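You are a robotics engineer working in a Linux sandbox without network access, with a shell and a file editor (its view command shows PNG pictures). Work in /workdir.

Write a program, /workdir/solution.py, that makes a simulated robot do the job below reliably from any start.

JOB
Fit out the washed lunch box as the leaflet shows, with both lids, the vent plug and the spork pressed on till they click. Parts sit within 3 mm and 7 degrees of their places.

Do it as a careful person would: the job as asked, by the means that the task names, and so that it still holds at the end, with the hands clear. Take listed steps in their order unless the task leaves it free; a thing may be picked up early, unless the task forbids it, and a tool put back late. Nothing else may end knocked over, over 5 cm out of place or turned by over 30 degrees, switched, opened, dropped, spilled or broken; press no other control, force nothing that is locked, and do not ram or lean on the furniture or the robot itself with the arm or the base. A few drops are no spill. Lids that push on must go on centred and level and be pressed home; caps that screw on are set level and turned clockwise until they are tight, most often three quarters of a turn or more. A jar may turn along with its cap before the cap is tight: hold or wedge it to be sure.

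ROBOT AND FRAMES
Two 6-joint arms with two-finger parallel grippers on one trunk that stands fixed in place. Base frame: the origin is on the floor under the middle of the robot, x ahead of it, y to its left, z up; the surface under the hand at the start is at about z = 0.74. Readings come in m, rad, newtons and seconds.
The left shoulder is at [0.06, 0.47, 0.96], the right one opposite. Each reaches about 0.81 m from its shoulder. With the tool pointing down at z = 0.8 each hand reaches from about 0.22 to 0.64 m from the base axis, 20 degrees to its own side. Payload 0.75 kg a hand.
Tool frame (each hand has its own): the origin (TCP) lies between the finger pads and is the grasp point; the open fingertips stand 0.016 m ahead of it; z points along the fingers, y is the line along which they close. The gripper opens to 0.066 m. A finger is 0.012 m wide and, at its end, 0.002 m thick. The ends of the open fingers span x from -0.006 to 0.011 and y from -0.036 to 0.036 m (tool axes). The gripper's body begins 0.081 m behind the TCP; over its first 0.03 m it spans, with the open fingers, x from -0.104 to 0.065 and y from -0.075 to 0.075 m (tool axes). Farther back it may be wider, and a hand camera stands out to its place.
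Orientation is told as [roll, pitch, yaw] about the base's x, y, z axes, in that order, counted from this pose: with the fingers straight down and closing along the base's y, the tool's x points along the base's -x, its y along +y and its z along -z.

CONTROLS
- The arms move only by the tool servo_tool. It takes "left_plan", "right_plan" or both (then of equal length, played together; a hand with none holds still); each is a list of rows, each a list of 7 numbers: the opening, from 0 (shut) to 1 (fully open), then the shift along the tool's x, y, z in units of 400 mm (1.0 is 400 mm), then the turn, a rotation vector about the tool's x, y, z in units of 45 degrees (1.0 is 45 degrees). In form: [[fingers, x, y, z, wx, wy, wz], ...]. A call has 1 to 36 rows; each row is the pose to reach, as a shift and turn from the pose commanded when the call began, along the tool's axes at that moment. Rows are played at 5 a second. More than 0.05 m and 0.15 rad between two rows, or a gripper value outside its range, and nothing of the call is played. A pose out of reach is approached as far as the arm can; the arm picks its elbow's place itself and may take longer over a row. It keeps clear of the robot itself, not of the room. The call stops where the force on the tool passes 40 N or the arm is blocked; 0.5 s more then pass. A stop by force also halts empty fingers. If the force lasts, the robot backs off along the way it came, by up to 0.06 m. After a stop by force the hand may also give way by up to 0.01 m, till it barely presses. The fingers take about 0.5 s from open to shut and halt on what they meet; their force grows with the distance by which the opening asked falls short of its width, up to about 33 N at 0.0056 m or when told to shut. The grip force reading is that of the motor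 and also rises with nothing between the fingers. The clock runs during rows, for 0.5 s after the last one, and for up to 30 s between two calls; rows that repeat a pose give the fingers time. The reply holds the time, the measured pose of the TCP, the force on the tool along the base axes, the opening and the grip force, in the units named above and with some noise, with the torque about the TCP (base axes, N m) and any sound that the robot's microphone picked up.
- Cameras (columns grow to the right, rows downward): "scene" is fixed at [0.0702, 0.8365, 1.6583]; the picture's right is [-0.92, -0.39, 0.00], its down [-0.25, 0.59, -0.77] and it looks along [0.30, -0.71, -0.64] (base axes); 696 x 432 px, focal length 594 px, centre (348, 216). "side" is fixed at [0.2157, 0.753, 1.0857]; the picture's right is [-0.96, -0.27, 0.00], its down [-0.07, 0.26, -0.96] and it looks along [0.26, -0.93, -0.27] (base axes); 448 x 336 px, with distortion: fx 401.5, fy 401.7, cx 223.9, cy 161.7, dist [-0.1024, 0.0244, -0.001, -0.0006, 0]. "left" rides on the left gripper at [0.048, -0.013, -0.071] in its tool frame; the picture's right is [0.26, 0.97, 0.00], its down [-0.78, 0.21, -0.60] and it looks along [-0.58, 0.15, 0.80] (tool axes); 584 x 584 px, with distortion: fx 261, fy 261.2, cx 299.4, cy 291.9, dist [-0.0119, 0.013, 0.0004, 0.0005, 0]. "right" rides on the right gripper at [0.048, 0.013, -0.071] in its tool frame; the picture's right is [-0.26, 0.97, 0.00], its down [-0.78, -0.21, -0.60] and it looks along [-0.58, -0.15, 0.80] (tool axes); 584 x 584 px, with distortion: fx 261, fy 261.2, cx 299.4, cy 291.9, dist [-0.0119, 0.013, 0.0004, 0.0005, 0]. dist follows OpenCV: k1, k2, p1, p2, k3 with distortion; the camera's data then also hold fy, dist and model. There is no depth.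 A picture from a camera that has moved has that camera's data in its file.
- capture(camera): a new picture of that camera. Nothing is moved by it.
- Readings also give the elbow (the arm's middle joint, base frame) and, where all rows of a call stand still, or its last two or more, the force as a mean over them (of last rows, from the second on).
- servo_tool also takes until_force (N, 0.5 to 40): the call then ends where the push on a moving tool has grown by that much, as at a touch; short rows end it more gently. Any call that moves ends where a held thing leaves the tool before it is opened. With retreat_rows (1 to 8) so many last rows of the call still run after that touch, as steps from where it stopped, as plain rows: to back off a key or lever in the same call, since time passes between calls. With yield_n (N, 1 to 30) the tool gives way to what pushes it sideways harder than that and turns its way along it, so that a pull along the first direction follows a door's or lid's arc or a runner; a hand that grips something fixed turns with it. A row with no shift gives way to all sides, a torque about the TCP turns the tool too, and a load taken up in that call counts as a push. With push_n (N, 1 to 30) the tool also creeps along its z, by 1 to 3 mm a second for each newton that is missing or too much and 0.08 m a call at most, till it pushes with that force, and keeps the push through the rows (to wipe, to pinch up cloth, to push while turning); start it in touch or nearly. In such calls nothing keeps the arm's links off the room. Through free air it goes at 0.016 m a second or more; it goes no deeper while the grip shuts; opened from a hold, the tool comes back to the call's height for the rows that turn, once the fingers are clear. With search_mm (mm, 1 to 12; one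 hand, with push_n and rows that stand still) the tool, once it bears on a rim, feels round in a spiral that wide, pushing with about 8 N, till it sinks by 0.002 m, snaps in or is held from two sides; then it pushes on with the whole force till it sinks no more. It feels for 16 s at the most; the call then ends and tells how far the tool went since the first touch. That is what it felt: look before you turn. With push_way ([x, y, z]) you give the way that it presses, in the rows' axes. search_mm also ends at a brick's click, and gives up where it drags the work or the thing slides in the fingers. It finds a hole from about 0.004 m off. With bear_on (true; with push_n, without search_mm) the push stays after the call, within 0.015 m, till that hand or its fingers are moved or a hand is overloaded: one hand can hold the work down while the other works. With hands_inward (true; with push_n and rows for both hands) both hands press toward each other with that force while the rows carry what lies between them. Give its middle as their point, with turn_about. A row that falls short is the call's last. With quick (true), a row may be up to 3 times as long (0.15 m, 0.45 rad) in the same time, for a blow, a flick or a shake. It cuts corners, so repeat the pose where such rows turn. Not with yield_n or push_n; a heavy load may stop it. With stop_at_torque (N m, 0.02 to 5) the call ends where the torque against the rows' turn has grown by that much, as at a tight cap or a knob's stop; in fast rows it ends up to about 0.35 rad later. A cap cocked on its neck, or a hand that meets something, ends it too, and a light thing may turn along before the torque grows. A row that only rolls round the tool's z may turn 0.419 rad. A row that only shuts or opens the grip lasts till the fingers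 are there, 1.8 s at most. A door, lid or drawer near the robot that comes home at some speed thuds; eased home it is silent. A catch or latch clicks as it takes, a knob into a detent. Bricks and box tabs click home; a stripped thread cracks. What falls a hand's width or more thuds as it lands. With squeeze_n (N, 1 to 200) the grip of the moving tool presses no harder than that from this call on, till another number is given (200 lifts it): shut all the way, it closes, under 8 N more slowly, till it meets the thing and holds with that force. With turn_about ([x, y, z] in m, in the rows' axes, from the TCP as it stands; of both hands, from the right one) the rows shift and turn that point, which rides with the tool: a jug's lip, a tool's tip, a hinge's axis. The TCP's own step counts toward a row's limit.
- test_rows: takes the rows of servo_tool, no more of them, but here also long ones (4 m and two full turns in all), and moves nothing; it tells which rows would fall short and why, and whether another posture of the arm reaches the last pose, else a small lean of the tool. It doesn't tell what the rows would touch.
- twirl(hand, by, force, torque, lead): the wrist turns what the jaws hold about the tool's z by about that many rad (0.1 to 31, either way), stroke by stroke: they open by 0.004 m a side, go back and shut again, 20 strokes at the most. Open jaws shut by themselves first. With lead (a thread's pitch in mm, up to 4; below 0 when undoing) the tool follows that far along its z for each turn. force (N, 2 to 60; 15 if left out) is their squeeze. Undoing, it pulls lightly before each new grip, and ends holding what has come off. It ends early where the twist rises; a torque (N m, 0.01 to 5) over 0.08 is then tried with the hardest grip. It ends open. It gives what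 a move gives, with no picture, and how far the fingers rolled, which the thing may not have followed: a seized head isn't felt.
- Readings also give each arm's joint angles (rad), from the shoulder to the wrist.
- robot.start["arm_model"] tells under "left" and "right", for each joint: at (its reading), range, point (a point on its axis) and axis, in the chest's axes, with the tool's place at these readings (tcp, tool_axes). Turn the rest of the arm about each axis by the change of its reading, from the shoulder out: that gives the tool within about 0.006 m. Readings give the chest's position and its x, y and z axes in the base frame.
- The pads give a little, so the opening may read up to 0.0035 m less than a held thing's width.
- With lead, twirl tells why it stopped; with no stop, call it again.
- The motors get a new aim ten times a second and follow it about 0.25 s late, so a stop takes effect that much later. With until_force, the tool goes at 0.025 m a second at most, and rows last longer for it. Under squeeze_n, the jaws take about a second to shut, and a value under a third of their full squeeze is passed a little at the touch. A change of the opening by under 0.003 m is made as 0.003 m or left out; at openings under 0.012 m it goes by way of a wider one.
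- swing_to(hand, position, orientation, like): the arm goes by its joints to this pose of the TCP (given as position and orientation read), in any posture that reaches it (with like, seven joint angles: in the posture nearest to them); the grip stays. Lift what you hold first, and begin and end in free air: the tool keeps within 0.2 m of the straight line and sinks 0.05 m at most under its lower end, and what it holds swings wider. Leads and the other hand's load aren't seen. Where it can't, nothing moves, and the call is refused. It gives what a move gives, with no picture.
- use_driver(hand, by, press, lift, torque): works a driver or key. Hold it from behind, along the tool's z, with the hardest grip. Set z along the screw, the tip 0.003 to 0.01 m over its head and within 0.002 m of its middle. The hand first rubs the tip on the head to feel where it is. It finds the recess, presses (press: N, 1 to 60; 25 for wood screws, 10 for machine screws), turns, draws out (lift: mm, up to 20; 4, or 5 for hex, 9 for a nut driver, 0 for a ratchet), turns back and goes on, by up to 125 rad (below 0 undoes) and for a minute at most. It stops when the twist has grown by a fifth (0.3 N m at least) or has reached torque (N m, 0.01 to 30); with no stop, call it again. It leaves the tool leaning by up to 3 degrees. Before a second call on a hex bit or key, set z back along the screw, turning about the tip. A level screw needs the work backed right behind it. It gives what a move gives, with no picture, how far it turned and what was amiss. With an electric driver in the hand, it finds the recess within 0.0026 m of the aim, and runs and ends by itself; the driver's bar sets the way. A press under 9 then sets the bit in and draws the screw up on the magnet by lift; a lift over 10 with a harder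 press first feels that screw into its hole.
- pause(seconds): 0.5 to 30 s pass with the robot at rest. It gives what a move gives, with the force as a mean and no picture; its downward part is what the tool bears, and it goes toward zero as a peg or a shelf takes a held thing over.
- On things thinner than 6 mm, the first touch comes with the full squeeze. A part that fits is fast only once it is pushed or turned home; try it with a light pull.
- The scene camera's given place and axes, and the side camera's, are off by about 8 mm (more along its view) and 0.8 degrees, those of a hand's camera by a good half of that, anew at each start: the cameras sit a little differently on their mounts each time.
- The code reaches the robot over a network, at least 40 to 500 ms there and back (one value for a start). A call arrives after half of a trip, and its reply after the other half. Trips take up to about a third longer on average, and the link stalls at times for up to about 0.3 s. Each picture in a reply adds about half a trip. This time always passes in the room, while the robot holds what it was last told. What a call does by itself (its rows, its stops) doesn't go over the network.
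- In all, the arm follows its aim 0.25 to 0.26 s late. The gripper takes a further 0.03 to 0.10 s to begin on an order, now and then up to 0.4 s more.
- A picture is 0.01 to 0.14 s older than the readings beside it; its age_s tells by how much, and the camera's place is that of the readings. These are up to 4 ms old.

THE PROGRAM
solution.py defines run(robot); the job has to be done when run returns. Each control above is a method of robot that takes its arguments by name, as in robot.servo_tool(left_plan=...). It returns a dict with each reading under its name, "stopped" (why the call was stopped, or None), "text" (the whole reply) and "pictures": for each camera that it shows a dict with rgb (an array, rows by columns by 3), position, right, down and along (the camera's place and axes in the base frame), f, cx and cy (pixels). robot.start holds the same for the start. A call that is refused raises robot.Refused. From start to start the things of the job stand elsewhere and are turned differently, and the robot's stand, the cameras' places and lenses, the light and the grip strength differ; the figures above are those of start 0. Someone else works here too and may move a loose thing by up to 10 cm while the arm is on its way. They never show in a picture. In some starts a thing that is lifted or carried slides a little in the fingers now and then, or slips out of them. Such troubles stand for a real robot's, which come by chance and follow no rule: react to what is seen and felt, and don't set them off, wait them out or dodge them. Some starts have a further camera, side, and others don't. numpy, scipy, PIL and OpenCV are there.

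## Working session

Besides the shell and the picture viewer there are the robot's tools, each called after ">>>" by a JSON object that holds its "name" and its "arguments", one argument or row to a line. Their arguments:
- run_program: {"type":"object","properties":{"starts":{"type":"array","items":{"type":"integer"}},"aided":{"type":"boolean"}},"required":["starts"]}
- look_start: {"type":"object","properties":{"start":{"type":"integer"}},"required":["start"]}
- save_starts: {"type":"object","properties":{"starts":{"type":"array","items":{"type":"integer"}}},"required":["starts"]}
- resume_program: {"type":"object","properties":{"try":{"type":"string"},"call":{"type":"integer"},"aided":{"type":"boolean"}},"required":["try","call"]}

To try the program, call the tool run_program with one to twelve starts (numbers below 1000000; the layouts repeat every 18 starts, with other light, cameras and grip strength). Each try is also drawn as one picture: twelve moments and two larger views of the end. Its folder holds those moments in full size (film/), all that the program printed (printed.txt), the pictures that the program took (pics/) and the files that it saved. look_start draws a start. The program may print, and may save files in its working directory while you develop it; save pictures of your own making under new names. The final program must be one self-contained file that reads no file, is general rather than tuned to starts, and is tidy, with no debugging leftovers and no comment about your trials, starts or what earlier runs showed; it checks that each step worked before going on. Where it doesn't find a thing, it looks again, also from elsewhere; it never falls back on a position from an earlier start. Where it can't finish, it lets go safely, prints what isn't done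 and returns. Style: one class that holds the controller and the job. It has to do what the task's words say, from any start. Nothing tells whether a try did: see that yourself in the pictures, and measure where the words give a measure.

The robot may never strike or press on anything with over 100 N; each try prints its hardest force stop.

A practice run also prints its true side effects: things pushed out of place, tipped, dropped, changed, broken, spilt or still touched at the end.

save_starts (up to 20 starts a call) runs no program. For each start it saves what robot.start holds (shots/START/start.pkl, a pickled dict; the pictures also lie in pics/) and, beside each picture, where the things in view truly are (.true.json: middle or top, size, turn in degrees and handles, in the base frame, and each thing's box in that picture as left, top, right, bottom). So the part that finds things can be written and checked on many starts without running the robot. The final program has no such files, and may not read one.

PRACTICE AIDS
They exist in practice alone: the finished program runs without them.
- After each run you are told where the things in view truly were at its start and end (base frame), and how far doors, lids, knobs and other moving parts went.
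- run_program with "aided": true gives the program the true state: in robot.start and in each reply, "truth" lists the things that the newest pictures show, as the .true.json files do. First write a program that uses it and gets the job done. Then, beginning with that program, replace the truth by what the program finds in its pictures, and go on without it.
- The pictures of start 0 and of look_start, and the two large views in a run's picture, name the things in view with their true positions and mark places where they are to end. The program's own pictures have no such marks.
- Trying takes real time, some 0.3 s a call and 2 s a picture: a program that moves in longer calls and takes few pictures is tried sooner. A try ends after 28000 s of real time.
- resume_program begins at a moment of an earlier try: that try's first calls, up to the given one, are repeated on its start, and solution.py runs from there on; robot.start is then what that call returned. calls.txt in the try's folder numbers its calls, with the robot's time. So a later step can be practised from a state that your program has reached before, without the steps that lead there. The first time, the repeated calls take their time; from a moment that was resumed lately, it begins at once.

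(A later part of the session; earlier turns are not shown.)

```bash
cd /workdir; cat src/d_survey.py
```

```text
    # ------------------------------------------------------------ finding things

    def patches(self, view, name, height):
        """Where the patches of a thing's colour and size would lie at this height, the largest first."""
        piece = SHAPES[name].pieces[0]
        mask = np.uint8(self.colour_map(view, piece.colour) > 0.5) & (1 - view.fingers)
        _, _, stats, middles = cv2.connectedComponentsWithStats(
            cv2.morphologyEx(mask, cv2.MORPH_CLOSE, np.ones((3, 3), np.uint8)))
        spots = self.ground(view, middles, height)
        scale = view.focal[0] / norm(spots - self.camera(view)[:3, 3], axis=1)
        extent = stats[:, 2:4].max(1) / scale / norm(np.ptp(piece.points, axis=0))
        likely = ((extent > 0.3) & (extent < 1.7) & (stats[:, 4] > 25)
                  & (spots[:, :2] > WORKSPACE[0]).all(1) & (spots[:, :2] < WORKSPACE[1]).all(1))
        return spots[sorted(np.flatnonzero(likely[1:]) + 1, key=lambda k: -stats[k, 4])[:6]]

    def discover(self, view, name, spread=STANDING):
        """The best fit of an upright thing anywhere in the picture, or None."""
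        model, found = SHAPES[name], []
        middle = model.pieces[0].points.mean(0)
        for foot in (self.fitted[name][2, 3],) if name in self.fitted else FEET.get(name, (0,)):
            for x, y, _ in self.patches(view, name, TABLE + foot + middle[2]):
                for flip in (0, np.pi) if model.symmetry == 360 else (0,):
                    pose = level(x, y, TABLE + foot, flip) @ frame(position=-middle * (1, 1, 0))
                    yaws = np.arange(-90, 90, 10) * DEG if model.symmetry else (0,)
                    fit = self.search(view, name, pose, 0.01 + 0.25 * model.size.max(), yaws, spread)
                    if self.credible(name, fit) and self.stands_free(view, name, fit.pose):
                        fit.upright = flatten(fit.pose, TABLE + foot)
                        found.append(fit)
        return max(found, key=lambda fit: fit.merit, default=None)

    @staticmethod
    def credible(name, fit):
        return fit.support > 0.55 and fit.count >= (40 if SHAPES[name].size.max() > 0.1 else 12)

    def stands_free(self, view, name, pose):
        """Rules out the leaflet's pictures, and the box's ring in place of the pot."""
        if self.leaflet is not None:
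            sight = apply(inv(self.leaflet), np.linspace(self.camera(view)[:3, 3], pose[:3, 3], 40))
            if ((sight[:, 0] > LEAFLET_SLOPE * sight[:, 2]) & (abs(sight[:, 1]) < LEAFLET_WIDTH / 2 + 0.015)).any():
                return False
        return name != "pot" or not self.over_box(pose[:3, 3])

    def over_box(self, spot):
        return "box" in self.where and (abs(apply(inv(self.where["box"]), spot[None])[0, :2]) < (0.095, 0.06)).all()

    def find_step(self, views, near, far, length):
        """The middle of a straight line across the table, between near and far, behind which it gets brighter."""
        x, y = np.arange(near, far, 0.002), np.arange(-0.5, 0.45, 0.01)
        points = np.stack(np.broadcast_arrays(x[:, None], y, TABLE), -1)
        shades = []
        for view in views:
            pixels = self.project(view, apply(inv(self.camera(view)), points))
            shade = np.log(self.sample(view.hsv[..., 2].copy(), pixels) + 5)
            unseen = ((pixels < 0) | (pixels > view.image.shape[1::-1])).any(-1) | (self.sample(view.fingers, pixels) > 0)
            shade[unseen] = np.nan
            shades.append(np.clip(shade[4:] - shade[:-4], -0.6, 0.6))
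        rise = np.float32(np.nansum(shades, 0) / np.maximum(np.isfinite(shades).sum(0), 1))
        yaws = np.arange(-20, 20.1, 0.5) * DEG
        rows = np.arange(len(rise))[:, None, None] - np.tan(yaws)[:, None] * y / 0.002
        lines = self.sample(rise, np.stack(np.broadcast_arrays(np.arange(len(y)), rows), -1)).reshape(rows.shape)
        scores = np.maximum(lines - 0.15, 0) @ (abs(y[:, None] - y) < length / 2)
        row, turned, middle = np.unravel_index(scores.argmax(), scores.shape)
        return level(x[row + 2] - np.tan(yaws[turned]) * y[middle], y[middle], TABLE, yaws[turned])

    def viewpoint(self, hand, target, distance, roll=0.0, lean=0.0):
        """A pose from which the camera has the target above the fingers in its picture."""
        toward = np.arctan2(*(target - SHOULDER[hand])[1::-1])
        rolls, leans = np.mgrid[-150:151:15, -10:61:5].reshape(2, -1) * DEG
        poses = (frame(pointing(toward + rolls, leans, toward), target)
                 @ frame(position=(0.14 * distance - 0.048, 0, 0.071 - distance)))
        cost = abs(leans - lean) + 0.4 * abs(rolls - roll) + 30 * np.maximum(0, SAFE_HEIGHT - 0.04 - poses[:, 2, 3])
        cost += 10 * (self.slack(hand, poses) < 0.02) + 10 * (self.body_room(poses) < 0.02) + self.misgiving(poses)
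        return poses[cost.argmin()]

    def body_room(self, poses):
        """How far the gripper's body stays from the robot's own stand and from the leaflet."""
        gaps = (apply(poses, GRIPPER_BODY)[..., ::2] - STAND_EDGE).max(-1)
        if self.leaflet is not None:
            points = apply(inv(self.leaflet) @ poses, GRIPPER_BODY)
            gaps = np.minimum(gaps, np.maximum(LEAFLET_SLOPE * points[..., 2] - points[..., 0],
                                               abs(points[..., 1]) - LEAFLET_WIDTH / 2 - 0.015))
        return gaps.min(-1)

    def misgiving(self, poses):
        """Cost of tool poses for being like those at which something has gone wrong."""
        return sum(4.0 * (norm(poses[..., :2, 3] - pose[:2, 3], axis=-1) < 0.035)
                   * (norm(poses[..., :3, :3] - pose[:3, :3], axis=(-2, -1)) < 0.25) for pose in self.mishaps)

    def look_at(self, hand, target, distance, **options):
        self.travel(hand, self.viewpoint(hand, np.asarray(target), distance, **options))
        return self.look(hand)

    def make_way(self, hand):
        """Park the other hand."""
        other = HANDS[hand == "left"]
        if norm(self.arms[other].goal[:3, 3] - PARKED[other][:3, 3]) > 0.02:
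            self.transfer(other, PARKED[other])

    def travel(self, hand, goal):
        self.make_way(hand)
        self.transfer(hand, goal)

    def transfer(self, hand, goal):
        """Go to a pose over the top of everything."""
        start = self.arms[hand].goal
        poses = [raised(pose, SAFE_HEIGHT - pose[2, 3]) for pose in (start, goal) if pose[2, 3] < SAFE_HEIGHT - 0.005]
        self.move(hand, *(self.within_reach(hand, pose) for pose in poses + [goal]))

    def within_reach(self, hand, pose):
        """The pose, drawn toward the shoulder or pushed away from it as far as the joints demand."""
        inward = (SHOULDER[hand] - pose[:3, 3]) * (1, 1, 0)
        shares = np.outer(np.linspace(0, 0.25, 51), (1, -1)).ravel()
        poses = frame(position=np.outer(shares, inward)) @ pose
        return poses[np.argmax(self.slack(hand, poses) > 0)]

    @staticmethod
    def nearer_hand(spot):
        return min(HANDS, key=lambda hand: norm(spot - SHOULDER[hand]))

    def overview(self, hand, roll=0, lean=15):
        """Pictures of the hand's half of the table."""
        side = np.sign(SHOULDER[hand][1])
        for x, y, own_roll in ((0.35, 0.32, 30), (0.54, 0.3, 15), (0.54, 0.06, 30), (0.35, 0.06, 45)):
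            yield self.look_at(hand, (x, side * y, TABLE), 0.36, roll=side * (own_roll + roll) * DEG, lean=lean * DEG)

    def sweep(self, spot=None):
        """Pictures of a spot, and then of the whole table from ever other sides."""
        if spot is not None:
            for roll in (0, 100, -100):
                yield self.look_at(self.nearer_hand(spot), spot, 0.3, roll=roll * DEG)
        for roll, lean in ((0, 15), (-120, 0), (100, 30)):
            for hand in HANDS:
                yield from self.overview(hand, roll, lean)

    def survey(self):
        """Calibrate both arms on the box, and find everything on the table."""
        views = []
        for hand in HANDS:
            self.transfer(hand, PARKED[hand])
            self.set_opening(hand, FULL_OPENING)
        for hand in HANDS[::-1]:
            views += self.overview(hand)
            self.calibrate_camera(views[-4:])
        for view in views:
            self.sight_box(view)
        if "box" not in self.where and not any(self.sight_box(view) for view in self.sweep()):
            raise RuntimeError("the box is not to be found")
        close = []
        for hand in HANDS:
            for roll, lean, distance in CALIBRATION_VIEWS:
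                close.append(self.look_at(hand, self.where["box"][:3, 3] + (0, 0, 0.03), distance,
                                          roll=roll * DEG, lean=lean * DEG))
                self.sight_box(close[-1])
        self.table_edge = self.find_step(views + close, 0.1, 0.34, 0.75)
        self.leaflet = self.find_step(views + close, 0.56, 0.82, LEAFLET_WIDTH)
        for name in (*SEATS, "rack"):
            fits = [fit for fit in (self.discover(view, name) for view in views) if fit]
            if fits:
                self.lay(name, max(fits, key=lambda fit: fit.merit).upright)
        for name in SEATS:
            if name not in self.where:
                self.locate(name)

    def record(self, name, pose):
        """Note where a thing was found; a fitted one tells where the box is."""
        if name in self.fitted:
            self.where["box"] = pose @ inv(self.fitted[name])
        else:
            self.where[name] = pose

    def lay(self, name, pose):
        """Note where a thing is, and that this is how it rests."""
        self.lying[name] = inv(flatten(pose, TABLE)) @ pose
        self.record(name, pose)
        if name in RIGHTING:
            self.handling[name] = (RIGHTING if lean_of(pose) > 25 * DEG else HANDLING)[name]

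    def has_fallen(self, name):
        return self.handling[name] is RIGHTING.get(name)

    def at_rest(self, name):
        """A thing's last known place, at the height and with the tilt at which it rests."""
        lying = self.fitted[name] if name in self.fitted else self.lying.get(name, np.eye(4))
        return flatten(self.scene()[name] @ inv(lying), TABLE) @ lying

    def sight_box(self, view):
        fit = self.search(view, "box", self.where["box"], 0.04, spread=LOOSE) if "box" in self.where else None
        if fit:
            flipped = self.fit(view, "box", fit.pose @ frame(about(2, np.pi)), LOOSE, reaches=(3, 2.5))
            fit = flipped if flipped.count > fit.count + 8 else fit
        if not fit or not self.credible("box", fit):
            fit = self.discover(view, "box", LOOSE)
        if fit:
            seen = inv(self.camera(view)) @ fit.pose
            self.note_box(view, fit)
            self.calibrate()
            self.where["box"] = flatten(self.camera(view) @ seen, TABLE)
        return fit is not None

    def inspect(self, name):
        """Look at a thing from close by, and tell its ends apart."""
        target = self.scene()[name][:3, 3]
        view = self.look_at(self.nearer_hand(target), target + (0, 0, 0.02),
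                            0.1 + 0.55 * max(SHAPES[name].size.max(), 0.09))
        fit = self.discover(view, name) if len(FEET.get(name, ())) > 1 else None
        if fit:
            self.lay(name, fit.upright)
        if not self.track(view, name, 0.03):
            return False
        if name in SEATS and name not in self.fitted:
            self.turned_round(view, name)
        return True

    def triangulate(self, views, name, spot):
        """Where the rays through the patches of a thing's colour near this spot meet, or None."""
        across, eyes = [], []
        for view in views:
            spots, eye = self.patches(view, name, spot[2]), self.camera(view)[:3, 3]
            for near in spots[norm(spots - spot, axis=1) < 0.07][:1]:
                across.append(np.eye(3) - np.outer(near - eye, near - eye) / norm(near - eye) ** 2)
                eyes.append(across[-1] @ eye)
        return np.linalg.solve(sum(across), sum(eyes)) if len(eyes) > 1 else None

    def settled(self, name, pose):
        """A measured pose, made exact where the part rests squarely, and how far it was off what it rests on."""
        model = SHAPES[name]
        middle = frame(position=model.pieces[0].points.mean(0))
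        if not model.symmetry:
            pose = pose @ frame(about(2, -np.arctan2(pose[2, 0], pose[2, 1])))
        tipped = frame(about(0, np.round(np.arctan2(pose[2, 1], pose[2, 2]) * 2 / np.pi) * np.pi / 2))
        carrier = pose @ middle @ inv(tipped)
        if lean_of(carrier) < (3.5 if model.symmetry else 14) * DEG:
            pose = flatten(carrier) @ tipped @ inv(middle)
        tops = [TABLE]
        for other, place in self.others(name).items():
            spot = (inv(place) @ carrier)[:2, 3]
            tops += [place[2, 3] + high[2] for low, high in SHAPES[other].solids
                     if (low[:2] < spot).all() and (spot < high[:2]).all()]
        lowest = min(apply(pose, piece.points)[:, 2].min() for piece in model.pieces)
        gap = min(lowest - np.array(tops), key=abs)
        return raised(pose, -gap) if gap < (3 if model.symmetry else 7) * MM else pose, abs(gap)

    def low_viewpoint(self, hand, name, spot):
        """A pose with room round it from which the camera sees a spot as much from the side as may be."""
        tools, opening, scene = frame(position=spot) @ LOW_VIEWS, self.arms[hand].opening, self.others(name)
        cost = self.access(hand, tools, LIFT, opening, scene) + 100 * LOW_VIEWS[:, 2, 3]
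        cost[self.clearance(tools, *gripper(opening), scene) < 0.015] = np.inf
        return tools[cost.argmin()] if np.isfinite(cost.min()) else self.viewpoint(hand, spot, 0.18, lean=30 * DEG)

    def likely_spots(self, view, name):
        """Where a part may lie that shows in a picture: on top of the box, or on the table."""
        high = [spot for spot in self.patches(view, name, TABLE + 0.068) if self.over_box(spot)]
        return [spot for spot in (*high, *self.patches(view, name, TABLE + 0.015))
                if self.stands_free(view, name, frame(position=spot))]

    def study(self, name, spot):
        """Look from three sides how a part lies that may have fallen over; tells whether it is there."""
        hand = self.nearer_hand(spot)
        aside = np.cross(spot - SHOULDER[hand], (0, 0, 1))
        views = [self.look_at(hand, spot + shift * aside / norm(aside), 0.18) for shift in (-0.08, 0.08)]
        self.travel(hand, self.low_viewpoint(hand, name, spot))
        views.append(self.look(hand))
        return self.judge(name, spot, views)  #dev

    def judge(self, name, spot, views):  #dev
        centre = self.triangulate(views, name, spot)
        if centre is None:
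            return False
        middle = frame(position=SHAPES[name].pieces[0].points.mean(0))
        tilts = np.arange(0, 360 if SHAPES[name].symmetry == 360 else 181, 30) * DEG
        guesses = frame(about(2, np.arange(0, 360, 15) * DEG) @ about(0, tilts)[:, None], centre) @ inv(middle)
        scores = sum(np.array([[self.slide_over(view, name, guess, 0.006)[0] for guess in row] for row in guesses])
                     for view in views)
        poses, fits = guesses[np.arange(len(tilts)), scores.argmax(1)], []
        for angle, reaches in ((10, (8, 4, 2.5)), (4, (4, 2.5)), (1.5, (3, 2.5))):
            spread = np.r_[2 * MM, 2 * MM, 0.04 * SHAPES[name].size.max(), np.full(3, angle * DEG)]
            for view in views:
                poses = [self.slide_over(view, name, pose, 0.005)[1] for pose in poses]
                fits.append([self.fit(view, name, pose, spread, pivot=flatten(pose @ middle), reaches=reaches)
                             for pose in poses])
                poses = [fit.pose for fit in fits[-1]]
        last = np.array(fits[-len(views):]).T
        rests, gaps = zip(*(self.settled(name, pose) for pose in poses))
        merits = [sum(fit.merit for fit in each) * (1 - 15 * min(gap, 0.01)) for each, gap in zip(last, gaps)]
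        best = np.argmax(merits)
        self.verdicts = [(round(m), round(lean_of(p) / DEG), round(lean_of(r) / DEG), round(g / MM), [round(f.support, 2) for f in each]) for m, p, r, each, g in sorted(zip(merits, poses, rests, last, gaps), key=lambda e: -e[0])]  #dev
        self.note("study", name, centre, self.verdicts[:4])  #dev
        if sum(self.credible(name, fit) for fit in last[best]) < 2:
            return False
        self.lay(name, rests[best])
        return self.has_fallen(name) or self.inspect(name)

    def locate(self, name):
        """Make sure where a thing is; search for it if it is not where it was last seen."""
        last, wary = self.scene().get(name), name in RIGHTING and name in self.handled
        if last is not None and not wary and self.inspect(name):
            return
        studied = []
        for view in self.sweep(None if last is None else last[:3, 3]):
            fit = None if wary else self.discover(view, name)
            if fit:
                self.lay(name, fit.upright)
                if self.inspect(name):
                    return
            for spot in self.likely_spots(view, name) if wary else ():
                if all(norm(spot - old) > 0.02 for old in studied):
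                    studied.append(spot)
                    if self.study(name, spot):
                        return
        self.handled.add(name)
        raise RuntimeError(f"the {name} is not to be found")
```

```bash
cd /workdir; cat src/e_plan.py
```

```text
    # ------------------------------------------------------------ planning

    @staticmethod
    def clearance(poses, points, room, scene):
        """How far points that need this room stay from the things when they come down to these poses."""
        least = (apply(poses, points)[..., 2] - room).min(-1) - TABLE + 0.002
        for name, pose in scene.items():
            if norm(poses[..., :2, 3] - pose[:2, 3], axis=-1).min() > 0.28:
                continue
            local = np.float32(apply(inv(pose) @ poses, points))
            for low, high in SHAPES[name].solids:
                radius = 0 if SHAPES[name].symmetry else high[0]
                x, y = (abs(local[..., k] - (low[k] + high[k]) / 2) - (high[k] - low[k]) / 2 + radius for k in (0, 1))
                beside = np.hypot(np.maximum(x, 0), np.maximum(y, 0)) + np.minimum(np.maximum(x, y), 0) - radius
                least = np.minimum(least, (np.maximum(beside, local[..., 2] - high[2]) - room).min(-1))
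        return least

    def crowding(self, poses, opening, scene):
        gap = self.clearance(poses, *gripper(opening), scene)
        return np.where(gap > 0.5 * MM, 3 * ramp(gap, 6 * MM, 0) ** 2, np.inf)

    def strain(self, hand, poses, lift, grips=np.eye(4)):
        """Cost of tool poses, or of grips on things at these poses, and of lifting from them:
        a stretched arm and a leaning tool are clumsy."""
        wrist = (poses[..., :3, :] @ (grips @ (0, 0, -WRIST_TO_TOOL, 1))[..., None])[..., 0]
        wrist -= SHOULDER[hand] + self.arms[hand].errors[6:9]
        stretch = np.maximum(norm(wrist, axis=-1), norm(wrist + (0, 0, lift), axis=-1))
        slant, down = ((poses[..., 2, :] * grips[..., axis]).sum(-1) for axis in (1, 2))
        cost = (np.maximum(stretch - 0.56, 0) / 0.015) ** 2 + 12 * (1 + down) + 200 * slant ** 2
        return np.where((stretch < 0.6) & (down < -0.55) & (abs(slant) < 0.66), cost, np.inf)

    def access(self, hand, tools, lift, opening, scene):
        """Cost of coming down to these tool poses."""
        cost = self.strain(hand, tools, lift)
        near = np.isfinite(cost)
        if near.any():
            tools = tools[near]
            joints = self.joints_for(hand, np.array([tools, raised(tools, lift)]))
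            free = ((joints > JOINT_LOW) & (joints < JOINT_HIGH)).all((0, 2)) & (self.body_room(tools) > 0.012)
            extra = 0.08 * joints[0, :, 5] ** 2 + self.crowding(tools, opening, scene) + self.misgiving(tools)
            cost[near] += np.where(free, extra, np.inf)
        return cost

    def others(self, name):
        return {other: pose for other, pose in self.scene().items() if other != name}

    def grips_at(self, name, pose):
        """Tool poses of each grip on each of a thing's equal turns."""
        return (pose @ SHAPES[name].turns)[:, None] @ self.handling[name].grips

    def pick_cost(self, hand, name):
        """Cost of each grip; of slanting fingers the lower one comes to rest first."""
        how, tools = self.handling[name], self.grips_at(name, self.where[name])
        tools[..., 2, 3] += abs(tools[..., 2, 1]) * how.gap / 2
        return self.access(hand, tools, LIFT, how.width + how.gap, self.others(name))

    def put_cost(self, hand, name, target, lift):
        how = self.handling[name]
        return self.access(hand, self.grips_at(name, target), lift, how.width + how.release, self.others(name))

    def plan(self, name, target, lift, picks):
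        """The best way to take a thing to the target with one grip, or None."""
        plans = []
        for hand, pick in picks.items():
            if np.isfinite(pick).any():
                put = self.put_cost(hand, name, target, lift)
                costs = pick.min(0) + put.min(0)
                best, turns = costs.argmin(), SHAPES[name].turns
                plans.append(SimpleNamespace(
                    hand=hand, cost=costs[best], grip=self.handling[name].grips[best],
                    source=self.where[name] @ turns[pick[:, best].argmin()], turn=turns[put[:, best].argmin()]))
        return min((plan for plan in plans if np.isfinite(plan.cost)), key=lambda plan: plan.cost, default=None)

    def meeting_cost(self, hand, grips):
        """Cost of each grip at each place where the hands can meet: the tool leans toward the other
        hand, and the joints keep off their limits, also when it draws back."""
        tools = MEETINGS @ grips[:, None]
        joints = self.joints_for(hand, np.array([tools, tools @ frame(position=(0, 0, -0.07))]))
        slack = np.minimum(joints - JOINT_LOW, JOINT_HIGH - joints).min((0, -1))
        leaning = (tools[..., 2, 2] < -0.5) & (tools[..., 1, 2] * np.sign(SHOULDER[hand][1]) < -0.4)
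        return np.where(leaning & (slack > 0.05), 3 * ramp(slack, 0.4, 0) ** 2 + 0.3 * joints[0, ..., 3] ** 2, np.inf)

    def plan_passing(self, name):
        """The best way to take a fallen divider by its edges and pass it to the hand that fits it, or None."""
        place, upright, plans = SEATS[name], copy(self), []
        upright.handling = HANDLING
        turns, edges, faces = SHAPES[name].turns, self.handling[name].grips, HANDLING[name].grips
        for giver, taker in (HANDS, HANDS[::-1]):
            pick = self.pick_cost(giver, name)[0] + 8 * edges[:, 0, 2] ** 2
            put = upright.put_cost(taker, name, raised(self.seat_pose(name), place.drop), place.stops[0] - place.drop)
            givings, takings = np.argsort(pick)[:40], np.argsort(put.min(0))[:16]
            giving = pick[givings, None] + self.meeting_cost(giver, edges[givings])
            for turned in turns:
                costs = giving[:, None] + put.min(0)[takings, None] + self.meeting_cost(taker, turned @ faces[takings])
                for index in np.argsort(costs.min(-1), axis=None)[:np.isfinite(costs.min(-1)).sum()]:
                    given, taken = divmod(index, len(takings))
                    if gap_between(edges[givings[given]], turned @ faces[takings[taken]]) > 0.008:
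                        plans.append(SimpleNamespace(
                            hand=giver, cost=costs[given, taken].min(), grip=edges[givings[given]],
                            source=self.where[name], meeting=MEETINGS[costs[given, taken].argmin()], taker=taker,
                            turned=turned, new_grip=faces[takings[taken]], turn=turns[put[:, takings[taken]].argmin()]))
                        break
        return min(plans, key=lambda plan: plan.cost, default=None)

    def plan_fitting(self, name):
        if name in DIVIDERS and self.has_fallen(name):
            return self.plan_passing(name)
        place = SEATS[name]
        return self.plan(name, raised(self.seat_pose(name), place.drop), place.stops[0] - place.drop, self.picks(name))

    def picks(self, name):
        return {hand: self.pick_cost(hand, name) for hand in HANDS}

    def seat_pose(self, name, box=None):
        """Where a part belongs, with the box where it is or at these poses."""
        host = SEATS[name].host
        if host == "box":
            return (self.where["box"] if box is None else box) @ SEATS[name].pose
        return (self.scene()[host] if box is None else self.seat_pose(host, box)) @ SEATS[name].pose

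    @staticmethod
    def apart(name, poses, other, pose):
        """Gap between the footprints of two things, at least."""
        offset = inv(pose) @ poses
        turned, shift = offset[..., :2, :2], offset[..., :2, 3]
        own, theirs = SHAPES[name].size[:2] / 2, SHAPES[other].size[:2] / 2
        along_theirs = abs(shift) - theirs - (abs(turned) @ own if SHAPES[name].symmetry else own)
        along_own = (abs(np.einsum("...ij,...i->...j", turned, shift)) - own
                     - (theirs @ abs(turned) if SHAPES[other].symmetry else theirs))
        return np.maximum(along_theirs, along_own).max(-1)

    def table_spots(self, name, pitch, half_width, yaws):
        """Poses at which a thing stands well on the table and short of the leaflet."""
        x, y, yaw = (values.ravel() for values in np.meshgrid(
            np.arange(0.24, 0.6, pitch), np.arange(-half_width, half_width, pitch), yaws))
        poses = level(x, y, TABLE, yaw)
        corners = grid((-500, 500), (-500, 500), 0) * SHAPES[name].size
        return poses[(apply(inv(self.table_edge) @ poses, corners)[..., 0].min(-1) > 0.012)
                     & (apply(inv(self.leaflet) @ poses, corners)[..., 0].max(-1) < -0.03)]

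    def reach_cost(self, hand, name, poses, lift, crowding=0):
        """Cost of each grip at each of many poses, by the arm's reach alone."""
        grips = SHAPES[name].turns[:, None] @ self.handling[name].grips
        return np.concatenate([(self.strain(hand, batch[:, None, None], lift, grips) + crowding).min(1)
                               for batch in np.array_split(poses, 1 + len(poses) // 200)])

    def fitting_cost(self, name, boxes):
        """Cost of fitting a part with the box at each of these poses; a small part may be put down on the way."""
        order = list(SEATS)
        home = level(0, 0)
        scene = {"box": home, **{part: self.seat_pose(part, home) for part in order[:order.index(name)]}}
        tools = self.grips_at(name, raised(self.seat_pose(name, home), SEATS[name].drop))
        crowding = self.crowding(tools, self.handling[name].width + self.handling[name].release, scene)
        picks = np.array([pick.min(0) for pick in self.picks(name).values()])[:, None]
        puts = np.array([self.reach_cost(hand, name, self.seat_pose(name, boxes), SEATS[name].stops[0], crowding)
                         for hand in HANDS])
        detour = 4 + min(picks.min(), 10) if name in SMALL_PARTS else 30
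        return np.minimum((picks + puts).min((0, 2)), np.minimum(detour + puts.min((0, 2)), 60))

    def rehearse(self, box, in_the_way):
        """Cost of the rest of the job with the box at this pose, with all obstacles and joint limits."""
        future, cost = copy(self), 0
        future.where = {name: pose for name, pose in {**self.where, "box": box}.items() if name not in in_the_way}
        future.fitted = dict(self.fitted)
        for name in (name for name in SEATS if name not in self.fitted):
            place, seat = SEATS[name], future.seat_pose(name)
            puts = np.array([future.put_cost(hand, name, raised(seat, place.drop), place.stops[0] - place.drop).min(0)
                             for hand in HANDS])
            picks = np.zeros_like(puts) if name in in_the_way else np.array([pick.min(0) for pick in future.picks(name).values()])
            detour = 4 + picks.min() + puts.min() if name in SMALL_PARTS else np.inf
            cost += min((picks + puts).min(), detour, 60)
            future.fitted[name] = inv(box) @ seat
            future.where.pop(name, None)
        return cost

    def work_place(self):
        """Where the box should stand for the arms to reach what is left to do, and the parts in the way."""
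        boxes = self.table_spots("box", 0.012, 0.13, np.arange(0, 360, 15) * DEG)
        boxes = np.concatenate([[self.where["box"]], boxes[boxes[:, 0, 3] < 0.5]])
        blocks = {name: self.apart("box", boxes, name, pose) < ROOM.get(name, 0.025)
                  for name, pose in self.where.items() if name != "box"}
        picks = self.picks("box")
        moving = 3 + sum(np.where(block, 4 if name in SMALL_PARTS else np.inf, 0) for name, block in blocks.items())
        moving[0] = 0
        free = np.flatnonzero(np.isfinite(moving))
        cost = moving[free] + sum(self.fitting_cost(name, boxes[free]) for name in SEATS if name not in self.fitted)
        cost[1:] += np.min([(pick.min(0) + self.reach_cost(hand, "box", boxes[free[1:]], LIFT)).min(1)
                            for hand, pick in picks.items()], 0) / 2
        rehearsed = {}
        while len(rehearsed) < 30 and free[cost.argmin()] not in rehearsed:
            index = free[cost.argmin()]
            in_the_way = [name for name, block in blocks.items() if index and block[index]]
            plan = self.plan("box", boxes[index], LIFT, picks) if index else SimpleNamespace(cost=0)
            exact = moving[index] + plan.cost / 2 + self.rehearse(boxes[index], in_the_way) if plan else 500
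            offsets = inv(boxes[index]) @ boxes[free]
            alike = (norm(offsets[:, :2, 3], axis=1) < 0.03) & (abs(yaw_of(offsets)) < 5 * DEG)
            cost[alike] = np.maximum(cost[alike], exact + 0.01 * (free[alike] != index))
            rehearsed[index] = exact, boxes[index] if index else None, in_the_way
        return min(rehearsed.values(), key=lambda entry: entry[0])[1:]

    def free_spots(self, name, box, span):
        """Poses on the table, turned by up to the span, that are clear of everything, and how cramped they are."""
        spots = self.table_spots(name, 0.02, 0.34, np.arange(0, span or 1, 30) * DEG)
        scene = list(self.others(name).items()) + [("box", box)]
        gap = np.min([self.apart(name, spots, other, pose) for other, pose in scene], 0)
        return spots[gap > 0.028], 3 * ramp(gap[gap > 0.028], 0.06, 0.028)

    def resting_place(self, name, box):
        """A free spot to which a small part can be taken, and from which it can be fitted."""
        spots, cost = self.free_spots(name, box, SHAPES[name].symmetry)
        picks, seat = self.picks(name), self.seat_pose(name, box)[None]
        rests = {hand: self.reach_cost(hand, name, spots, LIFT) for hand in HANDS}
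        cost += np.min([(picks[hand].min(0) + rests[hand]).min(1) for hand in HANDS], 0)
        tidy = 10 * ramp(-self.handling[name].grips[:, 2, 2], np.cos(15 * DEG), np.cos(40 * DEG))
        onward = [(rests[hand] + tidy + self.reach_cost(hand, name, seat, SEATS[name].stops[0])).min(1) for hand in HANDS]
        cost += np.minimum(np.min(onward, 0), 20) + 3 * norm(spots[:, :2, 3] - self.scene()[name][:2, 3], axis=1)
        for spot in spots[np.argsort(cost)[:20]]:
            plan = self.plan(name, spot, LIFT, picks)
            if plan:
                return spot, plan
        return None, None

    def supposing(self, name, pose):
        """A copy of the job in which a part lies at this pose."""
        future = copy(self)
        future.where, future.lying, future.handling = dict(self.where), dict(self.lying), dict(self.handling)
        future.lay(name, pose)
        return future

    def prospect(self, name, spot):
        """Cost of going on with a part from this spot: of fitting it, or of taking it to stand it up."""
        future = self.supposing(name, spot)
        if future.has_fallen(name) and name not in DIVIDERS:
            from_the_top = future.handling[name].grips[:, 2, 2] < -0.6
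            return min(pick[:, from_the_top].min() for pick in future.picks(name).values())
        plan = future.plan_fitting(name)
        return min(plan.cost, 20) if plan else np.inf if name in DIVIDERS else 20

    def righting_place(self, name, box):
        """A free spot on which a fallen part can be stood up, or else be laid handily for going on."""
        picks = self.picks(name)
        for tilts in ((90, -90),) if name in DIVIDERS else ((0,), (90,)):
            spots, cost = self.free_spots(name, box, 360 if tilts[0] else SHAPES[name].symmetry)
            spots = np.concatenate([spots @ resting(name, tilt * DEG) for tilt in tilts])
            cost = np.tile(cost, len(tilts)) + 10 * np.maximum(0.34 - spots[:, 0, 3], 0)
            reach = np.min([(picks[hand].min(0) + self.reach_cost(hand, name, spots, LIFT)).min(1) for hand in HANDS], 0)
            order = np.argsort(cost + reach)[:np.isfinite(reach).sum()]
            options = []
            for index in order[np.unique(np.geomspace(1, len(order), 120).astype(int)) - 1] if len(order) else ():
                plan = self.plan(name, spots[index], LIFT, picks)
                total = cost[index] + plan.cost + self.prospect(name, spots[index]) if plan else np.inf
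                if np.isfinite(total):
                    options.append((total, spots[index], plan))
            if options:
                return min(options, key=lambda option: option[0])[1:]
        return None, None

    def plan_dragging(self, name):
        """How to drag a part that cannot be gripped, with the fingertips on its top, to where that is easier; or None."""
        pose, scene, plans = self.where[name], self.others(name), []
        body = grid(*np.linspace(*SHAPES[name].solids[0], 15).T / MM)
        points = apply(pose, body)
        top = np.r_[points[:, :2].mean(0), points[norm(points[:, :2] - points[:, :2].mean(0), axis=1) < 0.004, 2].max()]
        yaws, leans, towards = np.mgrid[0:360:45, 0:46:15, 0:360:45].reshape(3, -1) * DEG
        tools = frame(pointing(yaws, leans, towards), top) @ frame(position=-PAD)
        for way in yaw_of(pose) + np.arange(0, 360, 30) * DEG:
            shifts = frame(position=np.outer(np.linspace(0, DRAG, 5), about(2, way)[:, 0]))
            gaps, end = self.clearance(shifts @ pose, body, 0, scene), shifts[-1] @ np.r_[top, 1]
            if gaps.min() < min(gaps[0], 0) - 0.002 or (inv(self.table_edge) @ end)[0] < 0.04:
                continue
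            after = min(30, *(pick.min() for pick in self.supposing(name, shifts[-1] @ pose).picks(name).values()))
            for hand in HANDS:
                costs = self.access(hand, shifts[::2, None] @ tools, LIFT, 0, scene).max(0)
                plans.append(SimpleNamespace(
                    hand=hand, path=shifts @ tools[costs.argmin()], end=shifts[-1] @ pose,
                    cost=costs.min() + after + 20 * norm(end[:3] - SHOULDER[hand]) - 100 * min(gaps[-1], 0.04)))
        return min((plan for plan in plans if np.isfinite(plan.cost)), key=lambda plan: plan.cost, default=None)

    def racked(self):
        return [name for name in DIVIDERS if name in self.where and name not in self.handled]

    def rack_cost(self, shift):
        """Cost of taking the dividers out of the rack if it were shifted so."""
        racked = {name: shift @ self.where[name] for name in self.racked()}
        scene, cost = {**self.scene(), **racked, "rack": shift @ self.where["rack"]}, 0
        for name, pose in racked.items():
            how, others = self.handling[name], {other: scene[other] for other in scene if other != name}
            cost += min(40, *(self.access(hand, self.grips_at(name, pose), LIFT, how.width + how.gap, others).min()
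                              for hand in HANDS))
        return cost

    def plan_towing(self):
        """How to draw the rack a little nearer by one of its dividers, or None if that gains nothing."""
        plans, still = [], self.rack_cost(np.eye(4))
        around = {name: pose for name, pose in self.where.items() if name not in (*self.racked(), "rack")}
        name = min(self.racked(), key=lambda name: self.where[name][0, 3])
        pose, how = self.where[name], self.handling[name]
        tilts = np.arange(-8, 9, 2) * DEG
        tools = (self.grips_at(name, pose).reshape(-1, 1, 4, 4) @ frame(position=PAD) @ frame(about(0, tilts))
                 @ frame(position=-PAD))
        picks = {hand: (self.access(hand, tools, LIFT, how.width + how.gap, self.others(name)) + 200 * tilts ** 2).ravel()
                 for hand in HANDS}
        tools = tools.reshape(-1, 4, 4)
        for way, yaw in np.mgrid[-40:41:10, -21:22:7].reshape(2, -1).T * (MM, DEG):
            shift = pose @ level(0, way, 0, yaw) @ inv(pose)
            rack = shift @ self.where["rack"]
            offset = inv(self.rack_home) @ rack
            if (norm(offset[:2, 3]) > 0.042 or abs(yaw_of(offset)) > 22 * DEG or rack[0, 3] > self.where["rack"][0, 3]
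                    or any(self.apart("rack", rack, other, place) < 0.008 for other, place in around.items())):
                continue
            gain = still - self.rack_cost(shift) - 20 * abs(way) - 2 * abs(yaw)
            for hand, pick in picks.items() if gain > 3 else ():
                costs = pick + self.access(hand, shift @ tools, LIFT, how.width + how.gap, around)
                plans.append(SimpleNamespace(hand=hand, name=name, grip=inv(pose) @ tools[costs.argmin()],
                                             way=way, yaw=yaw, cost=0.2 * costs.min() - gain))
        return min((plan for plan in plans if plan.cost < 0), key=lambda plan: plan.cost, default=None)
```

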